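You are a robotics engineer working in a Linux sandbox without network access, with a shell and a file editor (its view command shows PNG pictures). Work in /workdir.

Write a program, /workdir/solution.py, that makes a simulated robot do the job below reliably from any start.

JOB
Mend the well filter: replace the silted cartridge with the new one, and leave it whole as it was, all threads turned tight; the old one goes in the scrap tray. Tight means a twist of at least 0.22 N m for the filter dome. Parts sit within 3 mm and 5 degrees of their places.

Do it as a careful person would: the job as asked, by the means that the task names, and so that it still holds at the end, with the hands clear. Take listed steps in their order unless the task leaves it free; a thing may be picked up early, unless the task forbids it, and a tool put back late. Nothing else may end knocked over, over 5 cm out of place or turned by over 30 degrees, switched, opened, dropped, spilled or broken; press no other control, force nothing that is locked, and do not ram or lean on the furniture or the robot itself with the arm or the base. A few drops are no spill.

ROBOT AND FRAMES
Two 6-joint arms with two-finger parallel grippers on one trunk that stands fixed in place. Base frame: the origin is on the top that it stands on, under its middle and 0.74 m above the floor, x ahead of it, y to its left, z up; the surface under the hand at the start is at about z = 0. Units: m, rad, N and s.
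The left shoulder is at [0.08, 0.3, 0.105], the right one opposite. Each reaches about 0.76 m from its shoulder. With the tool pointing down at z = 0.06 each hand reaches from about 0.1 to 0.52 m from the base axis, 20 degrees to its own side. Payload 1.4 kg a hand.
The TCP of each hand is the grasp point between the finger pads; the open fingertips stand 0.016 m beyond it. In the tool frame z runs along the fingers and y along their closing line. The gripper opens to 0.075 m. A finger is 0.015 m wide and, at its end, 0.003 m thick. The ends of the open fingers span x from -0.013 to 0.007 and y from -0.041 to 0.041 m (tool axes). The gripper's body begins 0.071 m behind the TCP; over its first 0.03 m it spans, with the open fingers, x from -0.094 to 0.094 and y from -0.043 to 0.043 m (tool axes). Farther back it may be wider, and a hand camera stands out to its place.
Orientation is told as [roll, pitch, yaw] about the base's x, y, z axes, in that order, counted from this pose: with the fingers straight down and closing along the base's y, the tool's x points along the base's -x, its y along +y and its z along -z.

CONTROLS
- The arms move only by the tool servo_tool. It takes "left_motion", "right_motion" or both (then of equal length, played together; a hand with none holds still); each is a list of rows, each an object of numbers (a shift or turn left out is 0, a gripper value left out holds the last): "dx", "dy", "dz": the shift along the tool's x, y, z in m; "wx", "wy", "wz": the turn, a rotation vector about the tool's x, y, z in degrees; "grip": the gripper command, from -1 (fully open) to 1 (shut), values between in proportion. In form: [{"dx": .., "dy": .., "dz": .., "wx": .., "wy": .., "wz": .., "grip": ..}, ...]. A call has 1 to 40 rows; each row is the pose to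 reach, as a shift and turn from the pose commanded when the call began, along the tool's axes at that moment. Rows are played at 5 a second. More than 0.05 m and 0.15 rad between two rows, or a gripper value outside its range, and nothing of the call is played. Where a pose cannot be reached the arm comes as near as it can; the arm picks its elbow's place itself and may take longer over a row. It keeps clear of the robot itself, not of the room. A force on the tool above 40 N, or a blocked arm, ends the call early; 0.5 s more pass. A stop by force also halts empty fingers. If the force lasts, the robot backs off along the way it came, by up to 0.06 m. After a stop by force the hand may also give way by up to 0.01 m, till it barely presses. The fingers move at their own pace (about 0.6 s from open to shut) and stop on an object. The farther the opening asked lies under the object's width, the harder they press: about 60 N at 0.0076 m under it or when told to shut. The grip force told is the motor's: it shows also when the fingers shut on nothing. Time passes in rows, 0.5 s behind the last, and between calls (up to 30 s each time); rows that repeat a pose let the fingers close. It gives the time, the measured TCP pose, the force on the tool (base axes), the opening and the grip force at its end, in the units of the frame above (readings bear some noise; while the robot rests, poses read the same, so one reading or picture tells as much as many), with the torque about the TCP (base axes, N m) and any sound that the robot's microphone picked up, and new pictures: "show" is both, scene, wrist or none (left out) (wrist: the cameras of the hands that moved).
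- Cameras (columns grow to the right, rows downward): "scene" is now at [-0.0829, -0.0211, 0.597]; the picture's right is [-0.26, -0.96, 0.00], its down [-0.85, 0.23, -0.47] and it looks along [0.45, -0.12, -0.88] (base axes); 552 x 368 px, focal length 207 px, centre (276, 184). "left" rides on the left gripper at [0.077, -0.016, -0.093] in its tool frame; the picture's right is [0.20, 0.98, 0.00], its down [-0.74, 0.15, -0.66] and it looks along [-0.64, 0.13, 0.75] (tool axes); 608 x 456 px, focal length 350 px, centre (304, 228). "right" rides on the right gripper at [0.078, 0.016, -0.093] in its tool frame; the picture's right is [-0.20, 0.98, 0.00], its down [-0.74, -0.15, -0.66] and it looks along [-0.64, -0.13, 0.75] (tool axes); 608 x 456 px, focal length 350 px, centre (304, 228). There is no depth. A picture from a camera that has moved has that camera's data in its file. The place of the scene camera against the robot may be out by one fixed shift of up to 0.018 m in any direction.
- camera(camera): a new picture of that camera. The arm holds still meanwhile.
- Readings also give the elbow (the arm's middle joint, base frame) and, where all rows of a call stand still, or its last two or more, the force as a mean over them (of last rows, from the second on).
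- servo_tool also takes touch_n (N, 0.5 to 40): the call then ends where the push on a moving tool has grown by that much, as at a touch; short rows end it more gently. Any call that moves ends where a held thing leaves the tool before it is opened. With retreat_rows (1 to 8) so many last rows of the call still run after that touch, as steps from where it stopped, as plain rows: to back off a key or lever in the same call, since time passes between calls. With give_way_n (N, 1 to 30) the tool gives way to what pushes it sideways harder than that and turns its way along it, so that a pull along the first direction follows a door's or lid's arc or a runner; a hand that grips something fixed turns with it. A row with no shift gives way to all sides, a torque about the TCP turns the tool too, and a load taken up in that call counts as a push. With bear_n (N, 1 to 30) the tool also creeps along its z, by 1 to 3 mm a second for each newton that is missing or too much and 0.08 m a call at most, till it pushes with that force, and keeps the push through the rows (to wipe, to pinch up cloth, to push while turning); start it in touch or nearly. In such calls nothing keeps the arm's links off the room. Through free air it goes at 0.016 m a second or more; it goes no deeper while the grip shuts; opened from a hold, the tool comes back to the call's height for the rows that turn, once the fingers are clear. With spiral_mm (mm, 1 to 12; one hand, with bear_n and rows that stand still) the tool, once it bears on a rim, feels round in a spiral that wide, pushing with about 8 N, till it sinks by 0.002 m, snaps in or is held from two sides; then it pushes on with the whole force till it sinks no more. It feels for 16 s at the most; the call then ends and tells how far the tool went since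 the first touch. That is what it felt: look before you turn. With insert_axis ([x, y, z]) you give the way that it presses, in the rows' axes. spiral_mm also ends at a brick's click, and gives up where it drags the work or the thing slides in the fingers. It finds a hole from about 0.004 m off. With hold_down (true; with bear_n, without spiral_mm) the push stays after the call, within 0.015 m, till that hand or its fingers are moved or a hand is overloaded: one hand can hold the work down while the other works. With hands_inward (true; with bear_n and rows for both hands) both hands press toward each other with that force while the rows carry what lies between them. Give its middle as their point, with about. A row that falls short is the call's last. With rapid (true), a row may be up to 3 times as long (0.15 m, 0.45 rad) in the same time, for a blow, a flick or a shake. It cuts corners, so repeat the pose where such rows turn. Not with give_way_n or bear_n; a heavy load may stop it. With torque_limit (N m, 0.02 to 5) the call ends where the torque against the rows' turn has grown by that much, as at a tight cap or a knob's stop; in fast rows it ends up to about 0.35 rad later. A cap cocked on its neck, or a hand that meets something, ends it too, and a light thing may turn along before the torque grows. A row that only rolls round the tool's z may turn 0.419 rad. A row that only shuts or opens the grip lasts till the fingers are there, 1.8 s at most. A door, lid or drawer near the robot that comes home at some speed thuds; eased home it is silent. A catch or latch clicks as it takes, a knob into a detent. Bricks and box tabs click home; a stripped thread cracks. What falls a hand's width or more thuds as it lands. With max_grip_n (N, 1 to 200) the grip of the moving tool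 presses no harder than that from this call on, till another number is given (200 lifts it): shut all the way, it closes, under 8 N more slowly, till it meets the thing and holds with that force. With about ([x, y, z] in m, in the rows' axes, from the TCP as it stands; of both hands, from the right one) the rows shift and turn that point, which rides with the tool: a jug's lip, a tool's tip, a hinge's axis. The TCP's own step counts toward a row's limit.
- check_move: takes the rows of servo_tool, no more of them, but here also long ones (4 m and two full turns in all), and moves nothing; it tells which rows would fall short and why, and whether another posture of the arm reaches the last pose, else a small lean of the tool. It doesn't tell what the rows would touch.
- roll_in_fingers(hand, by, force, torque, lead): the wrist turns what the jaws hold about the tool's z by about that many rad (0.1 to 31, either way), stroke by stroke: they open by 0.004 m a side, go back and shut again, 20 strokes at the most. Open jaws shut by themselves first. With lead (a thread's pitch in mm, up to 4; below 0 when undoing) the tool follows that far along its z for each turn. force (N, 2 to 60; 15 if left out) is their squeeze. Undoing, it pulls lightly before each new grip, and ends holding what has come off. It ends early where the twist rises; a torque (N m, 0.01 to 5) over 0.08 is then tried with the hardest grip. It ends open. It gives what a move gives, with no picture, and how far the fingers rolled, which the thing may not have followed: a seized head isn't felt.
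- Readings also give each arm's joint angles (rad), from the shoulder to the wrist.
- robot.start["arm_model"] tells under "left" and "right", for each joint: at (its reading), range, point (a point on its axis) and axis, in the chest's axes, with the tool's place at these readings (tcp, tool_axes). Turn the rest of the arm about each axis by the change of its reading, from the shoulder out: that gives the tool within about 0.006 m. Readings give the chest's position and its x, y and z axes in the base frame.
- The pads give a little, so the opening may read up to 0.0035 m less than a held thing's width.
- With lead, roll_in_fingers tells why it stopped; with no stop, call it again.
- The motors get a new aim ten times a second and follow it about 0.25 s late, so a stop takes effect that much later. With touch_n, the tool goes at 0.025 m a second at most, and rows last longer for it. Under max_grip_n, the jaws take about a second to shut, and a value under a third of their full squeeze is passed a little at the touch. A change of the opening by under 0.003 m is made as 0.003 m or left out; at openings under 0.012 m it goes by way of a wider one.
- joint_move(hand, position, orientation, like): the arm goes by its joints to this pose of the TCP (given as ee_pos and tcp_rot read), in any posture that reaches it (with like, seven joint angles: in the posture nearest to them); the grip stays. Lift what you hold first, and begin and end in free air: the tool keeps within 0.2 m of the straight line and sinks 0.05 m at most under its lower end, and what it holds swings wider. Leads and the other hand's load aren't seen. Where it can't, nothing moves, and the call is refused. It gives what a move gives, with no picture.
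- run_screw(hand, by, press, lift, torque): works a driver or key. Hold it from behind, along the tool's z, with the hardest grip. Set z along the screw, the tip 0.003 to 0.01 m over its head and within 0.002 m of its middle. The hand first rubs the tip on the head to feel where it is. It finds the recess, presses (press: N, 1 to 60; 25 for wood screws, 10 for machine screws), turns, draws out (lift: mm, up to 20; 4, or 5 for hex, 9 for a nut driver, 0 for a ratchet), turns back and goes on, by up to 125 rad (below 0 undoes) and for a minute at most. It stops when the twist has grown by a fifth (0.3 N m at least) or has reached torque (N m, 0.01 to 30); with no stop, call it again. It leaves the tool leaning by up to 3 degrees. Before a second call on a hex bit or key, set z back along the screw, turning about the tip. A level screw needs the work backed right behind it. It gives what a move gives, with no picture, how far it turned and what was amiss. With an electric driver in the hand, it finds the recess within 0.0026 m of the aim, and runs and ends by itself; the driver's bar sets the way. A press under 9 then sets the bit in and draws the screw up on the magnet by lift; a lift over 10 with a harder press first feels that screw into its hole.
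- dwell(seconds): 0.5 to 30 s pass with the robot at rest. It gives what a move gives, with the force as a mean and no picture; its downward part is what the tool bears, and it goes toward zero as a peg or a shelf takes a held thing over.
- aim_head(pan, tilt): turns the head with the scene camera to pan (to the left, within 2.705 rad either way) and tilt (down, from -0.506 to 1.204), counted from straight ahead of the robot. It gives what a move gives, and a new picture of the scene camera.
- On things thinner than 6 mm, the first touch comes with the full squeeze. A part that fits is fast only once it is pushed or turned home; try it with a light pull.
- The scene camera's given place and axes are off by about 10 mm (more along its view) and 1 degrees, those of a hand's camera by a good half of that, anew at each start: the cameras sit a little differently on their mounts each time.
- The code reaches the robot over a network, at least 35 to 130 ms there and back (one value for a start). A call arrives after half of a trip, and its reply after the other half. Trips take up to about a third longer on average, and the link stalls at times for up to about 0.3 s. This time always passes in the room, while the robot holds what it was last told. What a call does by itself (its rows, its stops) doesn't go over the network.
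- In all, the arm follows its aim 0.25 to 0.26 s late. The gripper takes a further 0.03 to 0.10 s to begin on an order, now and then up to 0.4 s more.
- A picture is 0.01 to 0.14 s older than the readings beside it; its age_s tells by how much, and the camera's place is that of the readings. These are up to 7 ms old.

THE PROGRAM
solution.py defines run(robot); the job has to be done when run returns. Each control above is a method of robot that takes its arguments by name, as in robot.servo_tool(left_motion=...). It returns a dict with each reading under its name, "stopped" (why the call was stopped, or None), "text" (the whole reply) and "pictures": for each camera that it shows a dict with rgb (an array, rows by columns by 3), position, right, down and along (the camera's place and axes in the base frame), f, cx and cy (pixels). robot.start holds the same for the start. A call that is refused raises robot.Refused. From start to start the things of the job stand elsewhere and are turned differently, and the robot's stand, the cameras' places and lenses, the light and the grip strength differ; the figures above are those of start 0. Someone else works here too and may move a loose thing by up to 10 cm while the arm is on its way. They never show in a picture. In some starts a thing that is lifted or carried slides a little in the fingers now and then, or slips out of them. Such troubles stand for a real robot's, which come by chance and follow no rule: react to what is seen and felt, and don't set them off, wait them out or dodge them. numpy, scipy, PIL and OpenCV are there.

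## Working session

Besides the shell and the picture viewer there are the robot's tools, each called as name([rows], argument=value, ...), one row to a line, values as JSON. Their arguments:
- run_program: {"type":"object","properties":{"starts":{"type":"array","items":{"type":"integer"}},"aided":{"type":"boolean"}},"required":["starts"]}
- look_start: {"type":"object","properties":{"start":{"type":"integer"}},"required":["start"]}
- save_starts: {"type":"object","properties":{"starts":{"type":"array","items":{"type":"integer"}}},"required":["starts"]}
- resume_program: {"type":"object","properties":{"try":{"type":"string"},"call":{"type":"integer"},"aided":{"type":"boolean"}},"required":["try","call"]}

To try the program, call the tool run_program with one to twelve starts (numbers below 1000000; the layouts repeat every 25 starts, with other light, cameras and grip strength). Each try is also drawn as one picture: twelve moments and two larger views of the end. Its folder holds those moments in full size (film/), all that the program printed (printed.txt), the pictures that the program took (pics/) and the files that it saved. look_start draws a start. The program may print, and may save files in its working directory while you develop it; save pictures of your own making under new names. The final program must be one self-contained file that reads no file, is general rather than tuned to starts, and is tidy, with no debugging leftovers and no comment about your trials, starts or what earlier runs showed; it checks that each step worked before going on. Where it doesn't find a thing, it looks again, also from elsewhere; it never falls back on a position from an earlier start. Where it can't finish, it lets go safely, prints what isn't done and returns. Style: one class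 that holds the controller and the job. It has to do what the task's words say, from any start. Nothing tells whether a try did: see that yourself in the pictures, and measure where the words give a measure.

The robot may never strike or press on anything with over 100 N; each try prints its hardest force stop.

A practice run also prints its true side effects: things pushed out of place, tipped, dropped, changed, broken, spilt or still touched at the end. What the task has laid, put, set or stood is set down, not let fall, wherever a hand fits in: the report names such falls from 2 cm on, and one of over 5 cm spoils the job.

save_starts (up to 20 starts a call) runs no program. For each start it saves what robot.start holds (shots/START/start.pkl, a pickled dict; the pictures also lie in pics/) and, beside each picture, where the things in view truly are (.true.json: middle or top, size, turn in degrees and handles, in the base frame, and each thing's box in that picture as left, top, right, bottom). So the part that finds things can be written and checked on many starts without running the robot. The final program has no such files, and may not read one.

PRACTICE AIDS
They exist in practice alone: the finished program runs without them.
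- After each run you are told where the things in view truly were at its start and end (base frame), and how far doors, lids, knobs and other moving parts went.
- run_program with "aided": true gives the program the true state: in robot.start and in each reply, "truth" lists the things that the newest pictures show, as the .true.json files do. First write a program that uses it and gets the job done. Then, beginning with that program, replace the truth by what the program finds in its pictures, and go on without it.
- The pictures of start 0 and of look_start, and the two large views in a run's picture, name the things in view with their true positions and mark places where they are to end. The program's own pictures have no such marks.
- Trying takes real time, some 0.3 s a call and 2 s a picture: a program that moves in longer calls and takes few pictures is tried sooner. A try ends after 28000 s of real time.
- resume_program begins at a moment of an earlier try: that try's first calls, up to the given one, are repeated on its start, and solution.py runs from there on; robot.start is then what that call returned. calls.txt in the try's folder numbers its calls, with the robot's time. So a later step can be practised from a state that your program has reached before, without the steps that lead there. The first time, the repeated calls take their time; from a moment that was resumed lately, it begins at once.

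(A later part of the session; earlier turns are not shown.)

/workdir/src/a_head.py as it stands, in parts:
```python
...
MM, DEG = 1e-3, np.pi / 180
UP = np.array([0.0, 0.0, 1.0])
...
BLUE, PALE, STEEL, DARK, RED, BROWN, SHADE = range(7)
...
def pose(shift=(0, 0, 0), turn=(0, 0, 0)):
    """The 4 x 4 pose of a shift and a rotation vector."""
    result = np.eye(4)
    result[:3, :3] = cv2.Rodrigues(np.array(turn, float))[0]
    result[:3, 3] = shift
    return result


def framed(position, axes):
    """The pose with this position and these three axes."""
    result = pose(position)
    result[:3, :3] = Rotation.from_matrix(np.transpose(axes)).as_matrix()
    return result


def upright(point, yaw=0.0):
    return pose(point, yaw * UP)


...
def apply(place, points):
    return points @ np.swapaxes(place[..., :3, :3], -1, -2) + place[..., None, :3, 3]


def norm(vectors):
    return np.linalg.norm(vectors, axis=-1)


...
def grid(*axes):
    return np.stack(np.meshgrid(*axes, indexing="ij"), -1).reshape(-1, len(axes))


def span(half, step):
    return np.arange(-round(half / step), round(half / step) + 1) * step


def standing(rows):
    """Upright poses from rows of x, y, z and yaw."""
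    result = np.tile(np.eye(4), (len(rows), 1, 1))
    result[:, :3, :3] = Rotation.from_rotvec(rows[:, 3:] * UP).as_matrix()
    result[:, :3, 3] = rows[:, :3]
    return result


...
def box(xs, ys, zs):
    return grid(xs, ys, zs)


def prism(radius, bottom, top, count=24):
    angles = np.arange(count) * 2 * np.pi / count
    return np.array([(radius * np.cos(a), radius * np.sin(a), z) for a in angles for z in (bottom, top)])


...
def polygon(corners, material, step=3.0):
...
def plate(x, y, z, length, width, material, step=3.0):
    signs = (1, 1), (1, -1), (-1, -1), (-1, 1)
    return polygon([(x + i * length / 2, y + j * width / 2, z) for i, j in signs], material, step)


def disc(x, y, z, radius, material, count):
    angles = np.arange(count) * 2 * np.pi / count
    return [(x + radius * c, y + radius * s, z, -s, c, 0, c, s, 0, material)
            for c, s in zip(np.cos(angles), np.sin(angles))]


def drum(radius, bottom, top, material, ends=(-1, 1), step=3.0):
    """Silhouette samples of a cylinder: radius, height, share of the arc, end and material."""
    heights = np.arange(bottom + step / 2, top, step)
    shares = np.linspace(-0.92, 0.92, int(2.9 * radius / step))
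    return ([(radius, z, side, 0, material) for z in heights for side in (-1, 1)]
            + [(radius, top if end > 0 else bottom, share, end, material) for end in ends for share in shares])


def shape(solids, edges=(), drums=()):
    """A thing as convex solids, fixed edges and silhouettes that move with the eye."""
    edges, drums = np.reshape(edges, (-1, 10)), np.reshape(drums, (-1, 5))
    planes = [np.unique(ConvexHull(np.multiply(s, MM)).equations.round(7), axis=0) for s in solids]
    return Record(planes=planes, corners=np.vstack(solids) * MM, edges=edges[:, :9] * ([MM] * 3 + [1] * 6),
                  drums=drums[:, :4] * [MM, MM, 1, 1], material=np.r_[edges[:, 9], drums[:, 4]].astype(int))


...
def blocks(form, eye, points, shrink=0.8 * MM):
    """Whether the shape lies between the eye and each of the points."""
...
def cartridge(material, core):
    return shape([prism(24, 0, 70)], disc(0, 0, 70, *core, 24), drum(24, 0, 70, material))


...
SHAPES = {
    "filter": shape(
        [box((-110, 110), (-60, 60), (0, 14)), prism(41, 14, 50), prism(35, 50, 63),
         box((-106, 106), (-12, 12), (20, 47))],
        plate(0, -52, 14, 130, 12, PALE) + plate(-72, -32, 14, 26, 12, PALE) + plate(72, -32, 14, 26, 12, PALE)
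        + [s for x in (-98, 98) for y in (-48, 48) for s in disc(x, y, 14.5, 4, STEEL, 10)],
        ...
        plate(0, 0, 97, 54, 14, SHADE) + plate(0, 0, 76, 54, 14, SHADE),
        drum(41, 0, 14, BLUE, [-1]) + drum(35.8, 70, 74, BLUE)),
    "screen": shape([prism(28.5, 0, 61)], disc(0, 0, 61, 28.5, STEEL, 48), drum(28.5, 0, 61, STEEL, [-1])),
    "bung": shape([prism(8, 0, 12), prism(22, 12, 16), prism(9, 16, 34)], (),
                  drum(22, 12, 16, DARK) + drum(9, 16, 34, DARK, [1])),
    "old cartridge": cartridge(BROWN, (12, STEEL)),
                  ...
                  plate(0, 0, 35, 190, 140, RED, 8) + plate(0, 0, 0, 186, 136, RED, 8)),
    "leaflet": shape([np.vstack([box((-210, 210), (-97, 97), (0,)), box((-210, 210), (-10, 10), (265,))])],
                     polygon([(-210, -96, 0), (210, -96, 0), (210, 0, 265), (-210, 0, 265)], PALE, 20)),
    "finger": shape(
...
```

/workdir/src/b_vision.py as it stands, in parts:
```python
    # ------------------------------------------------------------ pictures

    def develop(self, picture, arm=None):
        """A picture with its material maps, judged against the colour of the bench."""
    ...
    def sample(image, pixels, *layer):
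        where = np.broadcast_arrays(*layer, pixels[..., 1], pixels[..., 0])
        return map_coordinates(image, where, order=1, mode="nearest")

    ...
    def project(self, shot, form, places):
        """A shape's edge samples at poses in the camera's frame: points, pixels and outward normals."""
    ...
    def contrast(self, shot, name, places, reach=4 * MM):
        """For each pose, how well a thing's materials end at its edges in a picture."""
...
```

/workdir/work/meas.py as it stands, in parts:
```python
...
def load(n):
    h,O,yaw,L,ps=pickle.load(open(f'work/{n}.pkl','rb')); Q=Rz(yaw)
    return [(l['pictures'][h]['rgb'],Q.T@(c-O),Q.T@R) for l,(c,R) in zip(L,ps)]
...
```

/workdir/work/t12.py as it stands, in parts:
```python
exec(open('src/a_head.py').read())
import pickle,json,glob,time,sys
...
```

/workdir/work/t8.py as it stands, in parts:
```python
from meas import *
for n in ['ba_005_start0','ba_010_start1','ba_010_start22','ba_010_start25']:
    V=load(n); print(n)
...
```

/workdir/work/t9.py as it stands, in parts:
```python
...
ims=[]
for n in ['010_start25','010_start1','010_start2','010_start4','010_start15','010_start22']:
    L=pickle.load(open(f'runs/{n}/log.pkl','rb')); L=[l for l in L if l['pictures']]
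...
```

View /workdir/work/a.png

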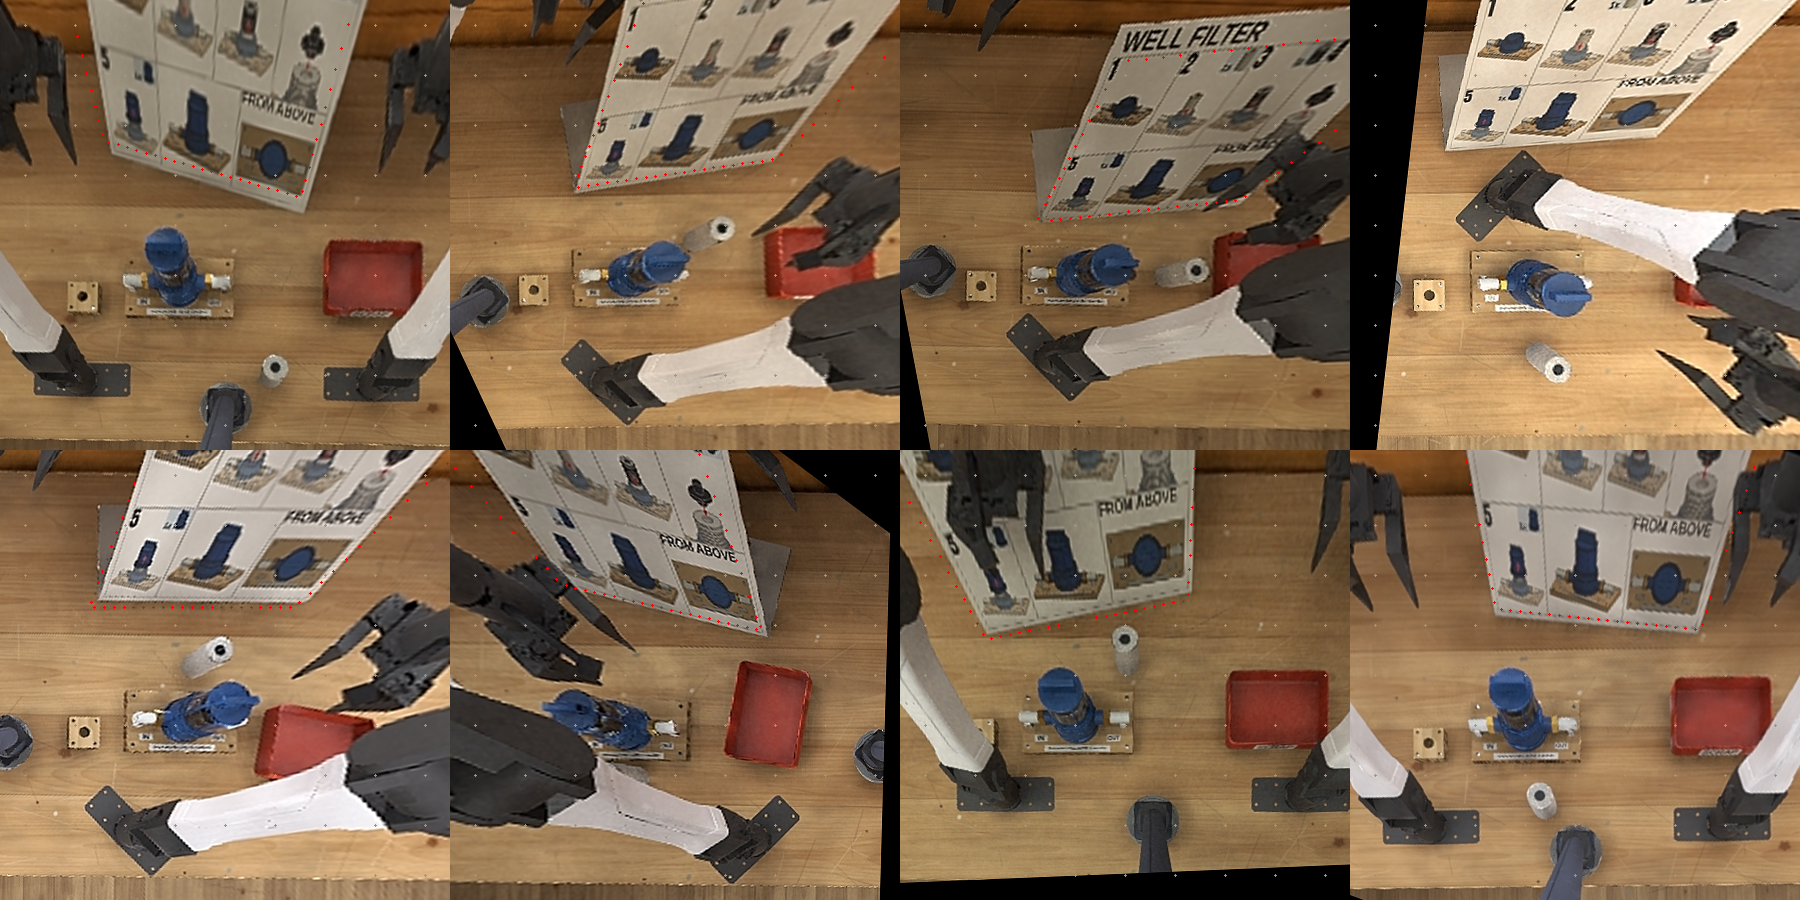

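```bash
cd /workdir; cat > src/b_arm.py <<'EOF'


# Spheres round the gripper's body, camera and wrist, in the tool frame: x, y, z and radius.
HAND = np.vstack([np.c_[grid((-78, -39, 0, 39, 78), (-27, 27), (-88,)), np.full(10, 19)],
                  [(80, 0, -100, 34), (40, 0, -115, 25), (-44, 0, -125, 45), (-44, 0, -175, 45)]]) * MM
FINGER = np.array([(1, 1, 13, 4), (-3, 2, 3, 6), (-16, 3, -12, 8), (0, 5, -14, 7), (-32, 8, -32, 10),
                   (-3, 8, -32, 9), (-45, 14, -55, 14), (-8, 14, -55, 14)]) * MM

# Standard deviations of an arm's errors: joint offsets, sag, its stand, its camera's
# mount, and what is left over at one posture.
ARM_SPREAD = np.r_[[2 * DEG] * 6, [1 * DEG] * 3, 15 * MM, 15 * MM, 6 * MM, 0.5 * DEG, 0.5 * DEG, 3 * DEG,
                   [4.5 * MM] * 3, [0.6 * DEG] * 3, [0.7 * MM] * 3, [0.2 * DEG] * 3]


class FilterService:
    """The controller of the robot and the steps of the job."""

    def __init__(self, robot):
        self.robot = robot
        self.frame = np.eye(4)
        self.places = {}
        self.held = self.grasp = None
        self.arms = [self.describe_arm(side) for side in ("left", "right")]
        self.arm = None
        self.take_readings(robot.start)
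        for arm in self.arms:
            arm.aim = arm.q.copy()

    # ------------------------------------------------------------ the arms and their errors

    def describe_arm(self, side):
        start = self.robot.start
        model, picture = start["arm_model"][side], start["pictures"][side]
        chest = framed(start["chest position"], start["chest axes"])
        axes = np.array(model["axis"])[JOINTS] @ chest[:3, :3].T
        camera = framed(picture["position"], [picture[axis] for axis in ("right", "down", "along")])
        zero = np.array(model["at"])[JOINTS]
        return Record(side=side, zero=zero, q=zero, limits=np.array(model["range"])[JOINTS].T,
                      points=apply(chest, np.array(model["point"])[JOINTS]), axes=axes / norm(axes)[:, None],
                      tcp=chest @ framed(model["tcp"], model["tool_axes"]),
                      mount=np.linalg.inv(self.reading(start, side)) @ camera,
                      errors=np.zeros(len(ARM_SPREAD)), cov=np.diag(ARM_SPREAD ** 2), calibrated=False)

    @staticmethod
    def reading(reply, side):
        turn = Rotation.from_euler("xyz", reply[side + "_tcp_rot"]).as_rotvec()
        return pose(reply[side + "_ee_pos"], turn) @ DOWNWARD

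    def take_readings(self, reply):
        """Takes over the joint angles; what was learnt of a posture fades as the arm leaves it."""
        self.reply = reply
        for arm in self.arms:
            angles = np.array(reply[arm.side + "_joint angles"])[JOINTS]
            q = self.correct(arm, angles, self.chain(arm, angles)[0], self.reading(reply, arm.side))
            keep = np.r_[np.ones(21), np.full(6, np.exp(-norm(q - arm.q) / 0.5))]
            arm.errors = arm.errors * keep
            arm.cov = arm.cov * np.outer(keep, keep) + np.diag((1 - keep ** 2) * ARM_SPREAD ** 2)
            arm.q, arm.width = q, reply[arm.side + "_grip_width"]

    @staticmethod
    def chain(arm, q):
        """The tool's pose at these joint angles, with a point on each joint's axis and the axes."""
        place, points, axes = np.eye(4), [], []
        for point, axis, angle in zip(arm.points, arm.axes, q - arm.zero):
            points.append(place[:3, :3] @ point + place[:3, 3])
            axes.append(place[:3, :3] @ axis)
            link = pose(point, axis * angle)
            link[:3, 3] -= link[:3, :3] @ point
            place = place @ link
        return place @ arm.tcp, np.array(points), np.array(axes)

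    def correct(self, arm, q, now, goal):
        """One Newton step of the joints that takes the tool from one pose toward another."""
        tool, points, axes = self.chain(arm, q)
        jacobian = np.vstack([np.cross(axes, tool[:3, 3] - points).T, 0.2 * axes.T])
        shift, turn = gap(now, goal)
        step = jacobian.T @ np.linalg.solve(jacobian @ jacobian.T + 1e-6 * np.eye(6), np.r_[shift, 0.2 * turn])
        return q + step * min(1, 0.5 / (abs(step).max() + 1e-9))

    def stand(self, arm, errors=None):
        """The robot's base frame as this arm has it."""
        errors = arm.errors if errors is None else errors
        return pose(errors[9:12], errors[12:15]) @ self.frame

    def tool(self, arm=None, q=None, errors=None):
        """The true pose of an arm's tool."""
        arm = arm or self.arm
        q, errors = arm.q if q is None else q, arm.errors if errors is None else errors
        tool, points, axes = self.chain(arm, q)
        levers = np.cross(axes, tool[:3, 3] - points)[:, 2] / 0.3
        true_q = q + errors[:6] + np.r_[0, errors[6:9], 0, 0] * levers
        return self.stand(arm, errors) @ self.chain(arm, true_q)[0] @ pose(errors[21:24], errors[24:27])

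    def solve(self, arm, goal, q=None):
        """The joint angles that bring the tool truly to a pose, or None."""
        q = arm.q if q is None else q
        back = np.linalg.inv(self.stand(arm))
        for _ in range(16):
            q, before = self.correct(arm, q, back @ self.tool(arm, q), back @ goal), q
            if abs(q - before).max() < 2e-3:
                return q
        return None

    def fingers(self, arm, width=None):
        """The poses of the two fingers in the tool frame; one is the other's mirror image."""
        finger = pose((0, (arm.width if width is None else width) / 2, 0))
        return finger, np.diag([1.0, -1, 1, 1]) @ finger

    def spheres(self, arm, q, width=None):
        """Centres and radii of spheres that cover an arm and its hand."""
        tool, joints = self.tool(arm, q), apply(self.stand(arm), self.chain(arm, q)[1])
        links = np.vstack([np.linspace(joints[k], joints[k + 1], count) for k, count in ((1, 7), (2, 7), (3, 3))])
        hand = np.vstack([HAND[:, :3]] + [apply(f, FINGER[:, :3]) for f in self.fingers(arm, width)])
        radii = np.r_[np.full(len(links), 42 * MM), HAND[:, 3], FINGER[:, 3], FINGER[:, 3]]
        return np.vstack([links, apply(tool, hand)]), radii

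EOF
cat > work/dev.py <<'EOF'
import pickle,json,glob,time,sys,os
src=''.join(open(f).read() for f in sorted(glob.glob('/workdir/src/*.py')))
exec(compile(src,'src','exec'))
np.set_printoptions(suppress=True,linewidth=170,precision=3)
def shot_start(s):
    st=pickle.load(open(f'shots/{s}/start.pkl','rb'))
    T={t['name']:t for f in glob.glob(f'shots/{s}/pics/*.true.json') for t in json.load(open(f))['things']}
    return st,T
def mosaic(ims,cols,f='work/a.png',sc=1):
    h=max(i.shape[0] for i in ims); w=max(i.shape[1] for i in ims)
    ims=[cv2.copyMakeBorder(i,0,h-i.shape[0],0,w-i.shape[1],cv2.BORDER_CONSTANT) for i in ims]
    ims=ims+[0*ims[0]]*(-len(ims)%cols); M=np.vstack([np.hstack(ims[i:i+cols]) for i in range(0,len(ims),cols)])[...,::-1]
    cv2.imwrite(f,cv2.resize(M,None,fx=sc,fy=sc,interpolation=cv2.INTER_AREA))
def draw(v,shot,name,place,im,col=(255,0,0),sc=1):
    _,px,_=v.project(shot,SHAPES[name],(np.linalg.inv(v.camera(shot))@place)[None])
    for p in px[0]:
        if abs(p).max()<3000: cv2.circle(im,((p+0.5)*sc-0.5).round().astype(int),0 if sc==1 else 1,col,-1)
EOF
cat > work/t13.py <<'EOF'
exec(open('work/dev.py').read())
res={}
for s in [0,1,2,3,5,7,10,15,22,23]:
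    st,T=shot_start(s); v=FilterService(Record(start=st)); shot=v.develop(st['pictures']['scene'])
    c=T['leaflet']['centre']; P=standing(grid(c[0]+span(.03,.006),c[1]+span(.03,.006),[0],T['leaflet']['yaw']*DEG+span(3*DEG,1.5*DEG)))
    for ty in (0,30,50,70,90):
      for tz in (265,):
        SHAPES['L']=shape([box((0,1),(0,1),(0,1))],polygon([(-210,-96,0),(210,-96,0),(210,ty,tz),(-210,ty,tz)],PALE,20))
        res.setdefault((ty,tz),[]).append(v.contrast(shot,'L',P).max())
for k,r in res.items(): print(k,np.round(r,2))
ims=[]
for s in [0,1,15,22]:
    st,T=shot_start(s); v=FilterService(Record(start=st))
    for cam in ['scene']+(['left','right'] if s<2 else []):
        shot=v.develop(st['pictures'][cam],{a.side:a for a in v.arms}.get(cam)); im=st['pictures'][cam]['rgb'].copy()
        im[shot.open==0]=im[shot.open==0]*0.6+[0,90,0]; ims.append(im)
mosaic(ims,3)
EOF
python work/t13.py
```

```text
(0, 265) [0.47 0.37 0.46 0.41 0.48 0.45 0.42 0.33 0.64 0.63]
(30, 265) [0.75 0.6  0.43 0.46 0.61 0.62 0.53 0.44 0.69 0.76]
(50, 265) [0.51 0.5  0.53 0.59 0.87 0.58 0.79 0.76 0.77 0.8 ]
(70, 265) [0.61 0.49 0.46 0.62 0.61 0.55 0.6  0.49 0.79 0.92]
(90, 265) [0.59 0.48 0.42 0.47 0.52 0.45 0.48 0.5  0.66 0.92]
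```

View /workdir/work/a.png

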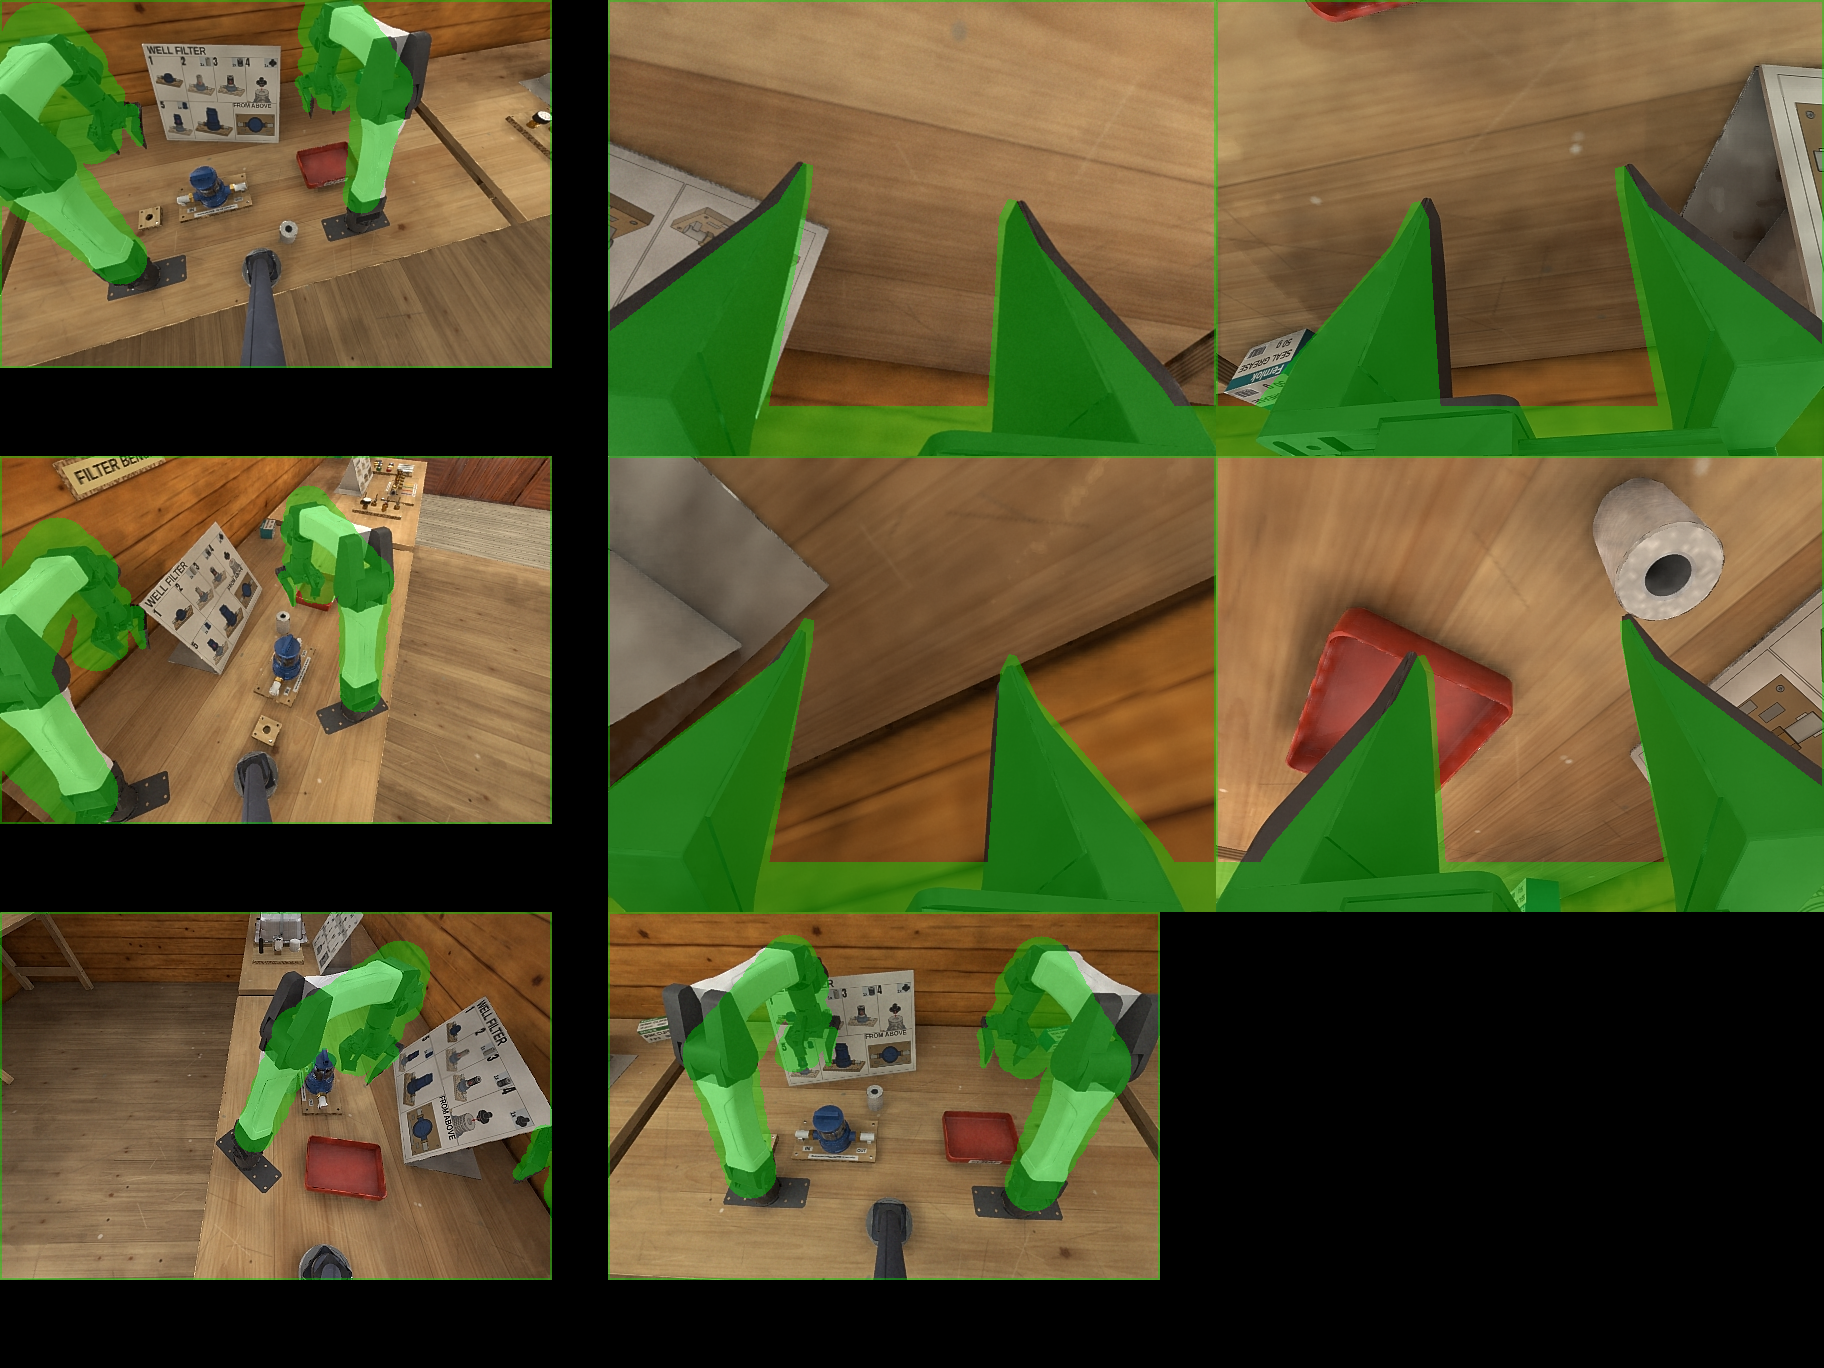

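```bash
cd /workdir; python - <<'EOF'
import re
p='src/b_arm.py'; s=open(p).read()
s=s.replace('''        tool, joints = self.tool(arm, q), apply(self.stand(arm), self.chain(arm, q)[1])
        links = np.vstack([np.linspace(joints[k], joints[k + 1], count) for k, count in ((1, 7), (2, 7), (3, 3))])
''','''        tool, (_, points, axes) = self.tool(arm, q), self.chain(arm, q)
        crook = points[2] + 0.24 * np.cross(points[3] - points[2], axes[2])
        bones = (points[1], points[2], 7), (crook, points[3], 7), (points[4], points[5], 2)
        links = apply(self.stand(arm), np.vstack([np.linspace(*bone) for bone in bones]))
''')
s=s.replace('''        self.places = {}
        self.held = self.grasp = None
''','''        self.things = {}
''')
open(p,'w').write(s)
p='src/a_head.py'; s=open(p).read()
s=s.replace("box((-210, 210), (-10, 10), (265,))","box((-210, 210), (45, 60), (265,))").replace("(210, 0, 265), (-210, 0, 265)","(210, 55, 265), (-210, 55, 265)")
s=s.replace("box((-106, 106), (-12, 12), (20, 47))]","box((-106, 106), (-12, 12), (20, 47)), box((-226, -154), (-60, 10), (0, 22))]")
s=s.replace('''def shape(solids, edges=(), drums=()):''','''def shape(solids, edges=(), drums=(), grip=0):''').replace('''    return Record(planes=planes, corners=np.vstack(solids) * MM, edges''','''    return Record(planes=planes, corners=np.vstack(solids) * MM, grip=grip * MM * UP,
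                  edges''')
s=s.replace("drum(24, 0, 70, material))","drum(24, 0, 70, material), grip=58)").replace("drum(35.8, 70, 74, BLUE))","drum(35.8, 70, 74, BLUE), grip=97)").replace("drum(28.5, 0, 61, STEEL, [-1]))","drum(28.5, 0, 61, STEEL, [-1]), grip=50)").replace("drum(9, 16, 34, DARK, [1]))","drum(9, 16, 34, DARK, [1]), grip=35)")
open(p,'w').write(s)
EOF
cat >> src/b_vision.py <<'EOF'

    def edge_shifts(self, shot, pixels, normals, material, reach, sharp):
        """How far along its normal each edge is seen, and how clearly its material ends there."""
        steps = span(reach.max() + 2, 0.5)
        lines = pixels[:, None] + steps[:, None] * normals[:, None]
        profile = self.sample(shot.maps, lines, material[:, None])
        drop = profile[:, :-6] - profile[:, 6:]
        strength, least = drop, 0.3
        if sharp:
            colours = np.stack([self.sample(shot.rgb[..., k], lines) for k in range(3)], -1)
            strength, least = norm(colours[:, 2:-4] - colours[:, 4:-2]), 6
        before, middle, after = strength[:, :-2], strength[:, 1:-1], strength[:, 2:]
        nearness = (steps[4:-4] / reach[:, None]) ** 2
        merit = np.where((middle > before) & (middle >= after) & (middle > least) & (nearness <= 1),
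                         middle * np.exp(-nearness), 0)
        best = np.arange(len(pixels)), merit.argmax(1)
        bend = (before - 2 * middle + after)[best] - 1e-9
        shifts = steps[4:-4][best[1]] + np.clip(0.25 * (before - after)[best] / bend, -0.25, 0.25)
        return shifts, merit[best] > 0, drop[:, len(steps) // 2 - 3].clip(0)

    # ------------------------------------------------------------ where things are

    def note(self, name, place, on=None):
        """Records a thing's pose: on the bench, in the "hand", or on another thing."""
        self.things[name] = Record(place=place, on=on)

    def where(self, name, tool=None, nudges=None):
        thing, pivot = self.things[name], pose(SHAPES[name].grip)
        place = thing.place
        if nudges and name in nudges:
            place = place @ pivot @ nudges[name] @ np.linalg.inv(pivot)
        if thing.on == "hand":
            return (self.tool() if tool is None else tool) @ place
        return self.where(thing.on, tool, nudges) @ place if thing.on else place

    def fit(self, shot, spreads, least=0.3):
        """Fits outlines to a hand's picture, which refines the arm's errors and the things' poses.

        spreads gives six standard deviations for each thing to be fitted. Nothing is changed
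        unless the first of them is clearly seen.
        """
        arm, size = shot.arm, len(ARM_SPREAD)
        prior = np.r_[arm.errors, np.zeros(6 * len(spreads))]
        cov = block_diag(arm.cov, np.diag(np.concatenate(list(spreads.values())) ** 2))

        def nudges(state):
            return {name: pose(*row) for name, row in zip(spreads, state[size:].reshape(-1, 2, 3))}

        def bodies(state):
            tool, moved = self.tool(arm, errors=state[:size]), nudges(state)
            places = [self.where(name, tool, moved) for name in self.things]
            places += [tool @ moved.get("finger", np.eye(4)) @ finger for finger in self.fingers(arm)]
            return np.linalg.inv(self.camera(shot, state[:size])) @ places

        names = [*self.things, "finger", "finger"]
        rates = np.array([bodies(prior + step) for step in 1e-5 * np.eye(len(prior))]) @ np.linalg.inv(bodies(prior))
        rates = np.concatenate([rates[..., :3, 3], rates[..., [2, 0, 1], [1, 2, 0]]], -1) / 1e-5
        state, information, clarity = prior, np.linalg.inv(cov), {}
        for narrowing in (1, 0.7, 0.5, 0.3, 0.15, 0.05, 0, 0, 0):
            places, terms = bodies(state), []
            for k, name in enumerate(names):
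                if name not in spreads:
                    continue
                seen, pixels, normals = (a[0] for a in self.project(shot, SHAPES[name], places[k:k + 1]))
                visible = self.in_sight(shot, seen, pixels, zip(names, places))
                seen, pixels, normals, material = (a[visible] for a in (seen, pixels, normals, SHAPES[name].material))
                clarity[name] = 0
                if len(seen) < 10:
                    continue
                gradient = np.c_[normals * shot.f, -((pixels - shot.centre) * normals).sum(1)] / seen[:, 2:]
                rows = np.c_[gradient, np.cross(seen, gradient)] @ rates[:, k].T
                reach = np.clip(2.5 * narrowing * np.sqrt((rows @ cov * rows).sum(1)), 2.5, 25)
                shifts, found, drop = self.edge_shifts(shot, pixels, normals, material, reach, narrowing == 0)
                clarity[name] = drop.sum() / max((material != SHADE).sum(), 25)
                terms.append(np.c_[rows, shifts + rows @ (state - prior), reach][found])
            if not terms:
                return False
            terms = np.vstack(terms)
            rows, shifts, reach = terms[:, :-2], terms[:, -2], terms[:, -1]
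            for scale in (1, 0.4, 0.2):
                misfit = (shifts - rows @ (state - prior)) / (scale * reach)
                weighted = rows.T / (1 + misfit ** 2) / (0.6 * reach) ** 2
                posterior = np.linalg.inv(information + weighted @ rows)
                state = prior + posterior @ weighted @ shifts
        self.clarity = clarity
        if clarity[next(iter(spreads))] < least:
            return False
        arm.errors, arm.cov = state[:size], posterior[:size, :size]
        for name, nudge in nudges(state).items():
            if name in self.things and name != "filter":
                pivot = pose(SHAPES[name].grip)
                self.things[name].place = self.things[name].place @ pivot @ nudge @ np.linalg.inv(pivot)
        return True

    def in_sight(self, shot, seen, pixels, bodies):
        """Which points, given in the camera's frame, are in the picture with nothing in front."""
        height, width = shot.open.shape
        visible = (seen[:, 2] > 0.02) & (pixels > 3).all(1) & (pixels < [width - 4, height - 55]).all(1)
        for name, place in bodies:
            back = np.linalg.inv(place)
            visible[visible] = ~blocks(SHAPES[name], back[:3, 3], apply(back, seen[visible]))
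        return visible
EOF
cat >> work/dev.py <<'EOF'
FIXED=np.array([1e-5]*6)
def replay(n):
    """service, log entries and true camera poses (board frame) of a multi-view run"""
    h,O,yaw,L,ps=pickle.load(open(f'work/ba_{n}.pkl','rb')); s=int(n.split('start')[1]) if 'start' in n else 0
    st,_=shot_start(s%25); v=FilterService(Record(start=st)); v.arm=[a for a in v.arms if a.side==h][0]
    v.frame=np.linalg.inv(upright(O,yaw)); v.note('filter',np.eye(4))
    C=[v.frame@framed(c,R.T) for c,R in ps]
    v.arm.mount=np.linalg.inv(v.reading(L[0],h))@framed(L[0]['pictures'][h]['position'],[L[0]['pictures'][h][a] for a in('right','down','along')])
    return v,L,C
def zoom(v,shot,rgb,names,centre,half=110,sc=4):
    view=np.linalg.inv(v.camera(shot)); m=v.pixels(shot,apply(view,np.array([centre]))[0]); o=m-half
    im=cv2.warpAffine(rgb,np.array([[sc,0,-o[0]*sc],[0,sc,-o[1]*sc]]),(2*half*sc,)*2,flags=cv2.INTER_CUBIC); im=(255*(im/255.)**0.7).astype(np.uint8)
    B=[(n,view@v.where(n)) for n in v.things]+[('finger',view@v.tool(shot.arm)@f) for f in v.fingers(shot.arm)]
    for n,p in B:
        if n not in names: continue
        seen,px,_=[a[0] for a in v.project(shot,SHAPES[n],p[None])]
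        for u in (px[v.in_sight(shot,seen,px,B)]-o)*sc: cv2.circle(im,u.round().astype(int),1,(255,0,0),-1)
    return im
EOF
cat > work/t14.py <<'EOF'
exec(open('work/dev.py').read())
ims=[]
for n in ['010_start1','010_start15']:
    v,L,C=replay(n); v.note('dome',upright([0,0,0.053])); 
    for i in [0,3,8]:
        v.take_readings(L[i]); shot=v.develop(L[i]['pictures'][v.arm.side],v.arm)
        v.arm.errors[:]=0; v.frame=C[i]@np.linalg.inv(v.camera(shot))@v.frame
        ims.append(zoom(v,shot,L[i]['pictures'][v.arm.side]['rgb'],['filter','dome'],[0,0,0.1],half=110,sc=3))
mosaic(ims,3)
EOF
python work/t14.py
```

```text
(no output)
```

View /workdir/work/a.png

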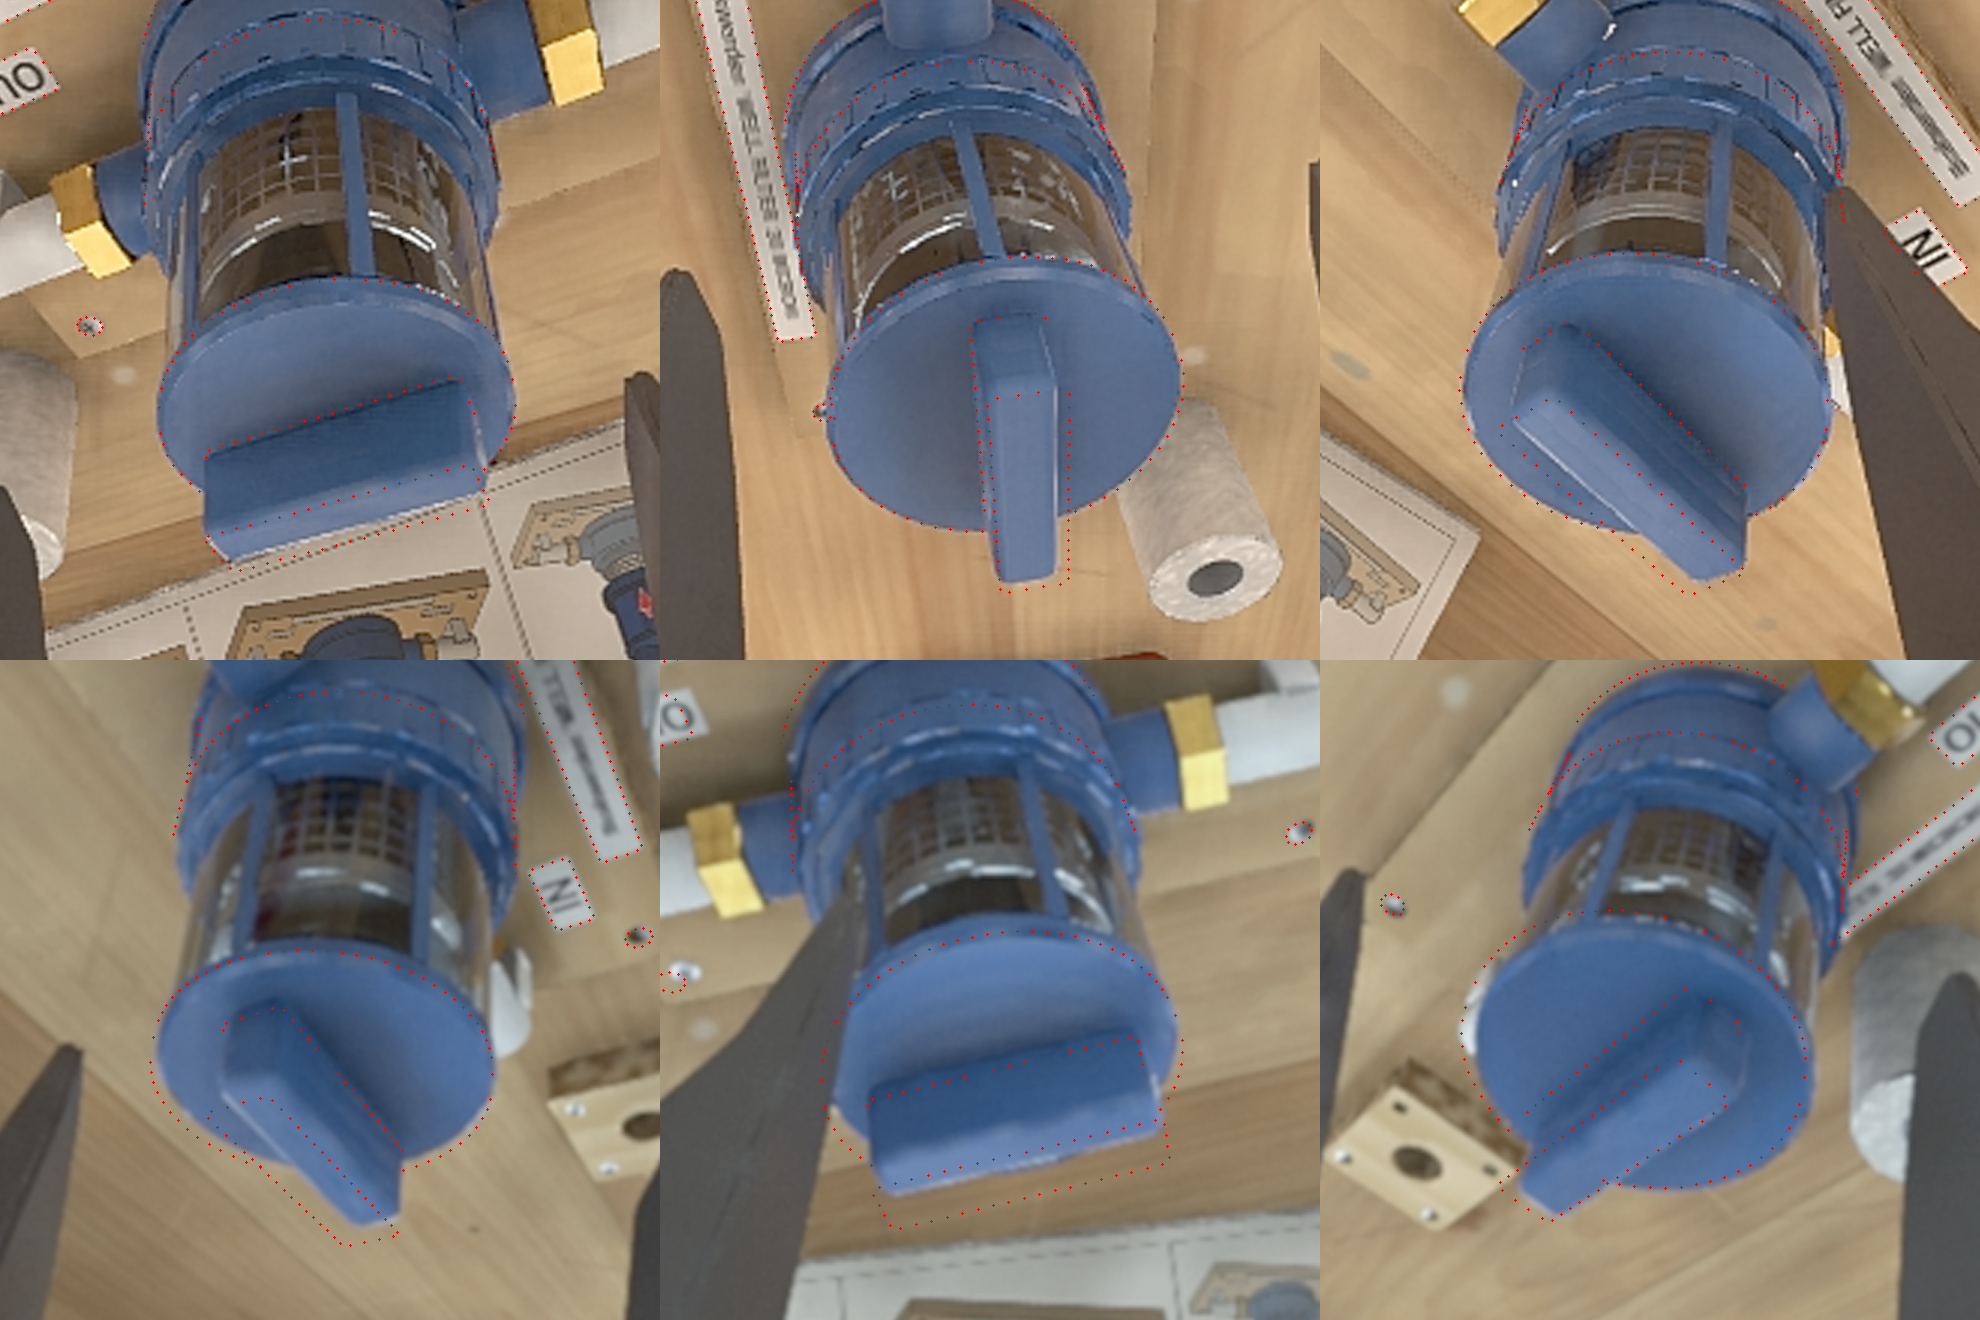

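```bash
cd /workdir; cat > work/tune.py <<'EOF'
exec(open('work/dev.py').read())
def tune(build,p0,sig,views,iters=4,verbose=True,pose_sig=(0.004,0.03)):
    """build(params)->{name:shape}; views: Record(v,shot,cam (4x4 world),bodies{name:pose},occ[(name,pose)],group)"""
    keys=list(p0); p=np.array([p0[k] for k in keys],float); pp=p.copy()
    for it in range(iters):
        SH=build(dict(zip(keys,p))); SHAPES.update(SH); D=[build(dict(zip(keys,p+1e-3*e))) for e in np.eye(len(p))]
        H=np.diag(1/np.array([sig.get(k,1.0) for k in keys])**2); g=H@(pp-p); blocksV=[]; allr=[]
        for w in views:
            view=np.linalg.inv(w.cam); B=[(n,view@P) for n,P in w.bodies+w.occ]; Rr=[]
            for n,P in B[:len(w.bodies)]:
                seen,px,nr=[a[0] for a in w.v.project(w.shot,SH[n],P[None])]; vis=w.v.in_sight(w.shot,seen,px,B)
                if vis.sum()<3: continue
                Jp=np.array([((w.v.project(w.shot,d[n],P[None])[1][0]-px)*nr).sum(1)/1e-3 for d in D]).T[vis]
                seen,px,nr,mat=seen[vis],px[vis],nr[vis],SH[n].material[vis]
                reach=getattr(w,'reach',[6,3,2.5,2.5,2.5,2.5,2.5,2.5,2.5,2.5,2.5,2.5])[it]
                sh,ok,dr=w.v.edge_shifts(w.shot,px,nr,mat,np.full(len(px),float(reach)),reach<=2.5)
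                gr=np.c_[nr*w.shot.f,-((px-w.shot.centre)*nr).sum(1)]/seen[:,2:]
                Rr.append(np.c_[gr,np.cross(seen,gr),Jp,sh][ok])
            A=np.vstack(Rr); r=A[:,-1]; W=1/(1+(r/(0.3*reach))**2); allr.append(r)
            Jc,Jp=A[:,:6],A[:,6:-1]; Hc=np.linalg.inv(Jc.T*W@Jc+np.diag(1/np.repeat(pose_sig,3)**2)); X=Jc.T*W@Jp
            H+=Jp.T*W@Jp-X.T@Hc@X; g+=Jp.T*W@r-X.T@Hc@(Jc.T*W@r); blocksV.append((Hc,X,Jc.T*W@r))
        dp=np.linalg.solve(H,g) if reach<=2.5 else 0*p; p+=dp
        for w,(Hc,X,b) in zip(views,blocksV):
            x=Hc@(b-X@dp); w.cam=w.cam@np.linalg.inv(pose(x[:3],x[3:]))
        if verbose: print(it,'med',np.median(abs(np.concatenate(allr))).round(3),len(np.concatenate(allr)))
    sd=np.sqrt(np.diag(np.linalg.inv(H))); print(' '.join(f"{k}={a:.2f}±{b:.2f}" for k,a,b in zip(keys,p,sd)))
    return dict(zip(keys,p))
EOF
cat > work/t15.py <<'EOF'
exec(open('work/tune.py').read())
def build(p):
    p=Record(**p); F=SHAPES['filter']; 
    f=shape([box((-110, 110), (-60, 60), (0, 14)), prism(41, 14, 50), prism(35, 50, 63), box((-106, 106), (-13, 13), (20, 47))],
        plate(0,p.ly,14,p.ll,p.lw,PALE,3.1)+plate(-p.ix,p.iy,14,p.il,p.lw,PALE,3.1)+plate(p.ix,p.iy,14,p.il,p.lw,PALE,3.1)+[s for x in (-p.sx,p.sx) for y in (-p.sy,p.sy) for s in disc(x,y,p.sz,p.sr,STEEL,10)],
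        drum(p.br,p.bz,p.bz,BLUE,[-1],2.9*p.br/42.5)+drum(p.hr,22,48,BLUE,[]))
    d=shape([prism(41, 0, 14), prism(35.5, 14, 75), box((-26,26), (-6,6), (75, 96))],
        plate(0,0,p.rz,p.rl,p.rw,SHADE,3.3)+plate(0,0,p.rz0,p.rl0,p.rw0,SHADE,3.3),
        drum(p.cr,2,12,BLUE,[])+drum(p.cr2,p.cz,p.cz,BLUE,[1],2.9*p.cr2/40.5)+drum(p.l1,p.z1,p.z1,BLUE,[-1],2.9*p.l1/35.5)+drum(p.l2,p.z2,p.z2,BLUE,[1],2.9*p.l2/35.5),grip=97)
    return dict(filter=f,dome=d)
p0=dict(ly=-52,ll=130,lw=12,ix=72,iy=-32,il=26,sx=98,sy=48,sz=14.5,sr=4,br=43.7,bz=14.7,hr=41,rz=96,rl=52,rw=12.2,rz0=75.5,rl0=53.5,rw0=14,cr=41,cr2=40.5,cz=13.5,l1=35.8,z1=70,l2=35.8,z2=74)
views=[]
for n in ['005_start0','010_start1','010_start2','010_start4','010_start15','010_start22','010_start25']:
    v,L,C=replay(n); print(n,L[0]['pictures'][v.arm.side]['f'])
    for l,c in list(zip(L,C))[:13]:
        v.take_readings(l); shot=v.develop(l['pictures'][v.arm.side],v.arm)
        views.append(Record(v=v,shot=shot,cam=c,c0=c,bodies=[('filter',np.eye(4)),('dome',upright([0,0,0.053]))],occ=[('finger',c@np.linalg.inv(v.arm.mount)@f) for f in v.fingers(v.arm)],n=n))
p=tune(build,p0,dict(sx=0.01,ll=0.1,sy=0.1),views,8)
for n in sorted({w.n for w in views}):
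    d=np.array([np.r_[gap(w.c0,w.cam)] for w in views if w.n==n]); print(n,(d.mean(0)*[1e3,1e3,1e3,57,57,57]),(d.std(0)*[1e3,1e3,1e3,57,57,57]))
EOF
time python work/t15.py
```

```text
005_start0 349.8
010_start1 349.8
010_start2 349.8
010_start4 349.8
010_start15 349.8
010_start22 349.8
010_start25 349.8
0 med 1.037 18878
1 med 0.805 18280
2 med 0.564 23425
3 med 0.274 23569
4 med 0.234 23831
5 med 0.215 23884
6 med 0.212 23902
7 med 0.209 23908
ly=-52.02±0.03 ll=130.10±0.07 lw=12.24±0.02 ix=72.02±0.04 iy=-31.99±0.03 il=26.22±0.07 sx=98.00±0.01 sy=47.99±0.03 sz=13.94±0.06 sr=3.90±0.02 br=43.62±0.04 bz=14.51±0.13 hr=41.16±0.03 rz=95.31±0.08 rl=54.13±0.10 rw=11.99±0.04 rz0=76.76±0.10 rl0=54.62±0.12 rw0=12.42±0.09 cr=41.52±0.04 cr2=40.97±0.06 cz=12.61±0.21 l1=35.77±0.03 z1=70.07±0.11 l2=35.75±0.04 z2=74.11±0.08
005_start0 [-1.49  -0.084 -0.119  0.041 -0.274 -0.098] [0.698 0.861 0.888 0.17  0.147 0.09 ]
010_start1 [ 0.174  1.542  0.615 -0.342  0.046 -0.015] [0.715 0.405 0.466 0.068 0.118 0.065]
010_start15 [-1.566  1.241  5.403 -0.524 -0.739 -0.259] [1.319 1.743 2.001 0.195 0.234 0.107]
010_start2 [-2.158  0.834  0.291 -0.182 -0.37  -0.159] [1.314 0.656 1.092 0.142 0.236 0.182]
010_start22 [-1.1    1.217 -0.124 -0.237 -0.229 -0.083] [0.472 0.492 0.765 0.127 0.091 0.072]
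010_start25 [-0.402  0.552  0.467 -0.166 -0.053  0.002] [0.481 0.968 0.574 0.2   0.073 0.105]
010_start4 [ 0.96   1.682  0.136 -0.295  0.263 -0.056] [1.525 0.886 1.909 0.097 0.435 0.138]
real	0m10.828s
user	0m9.522s
sys	0m1.390s
```

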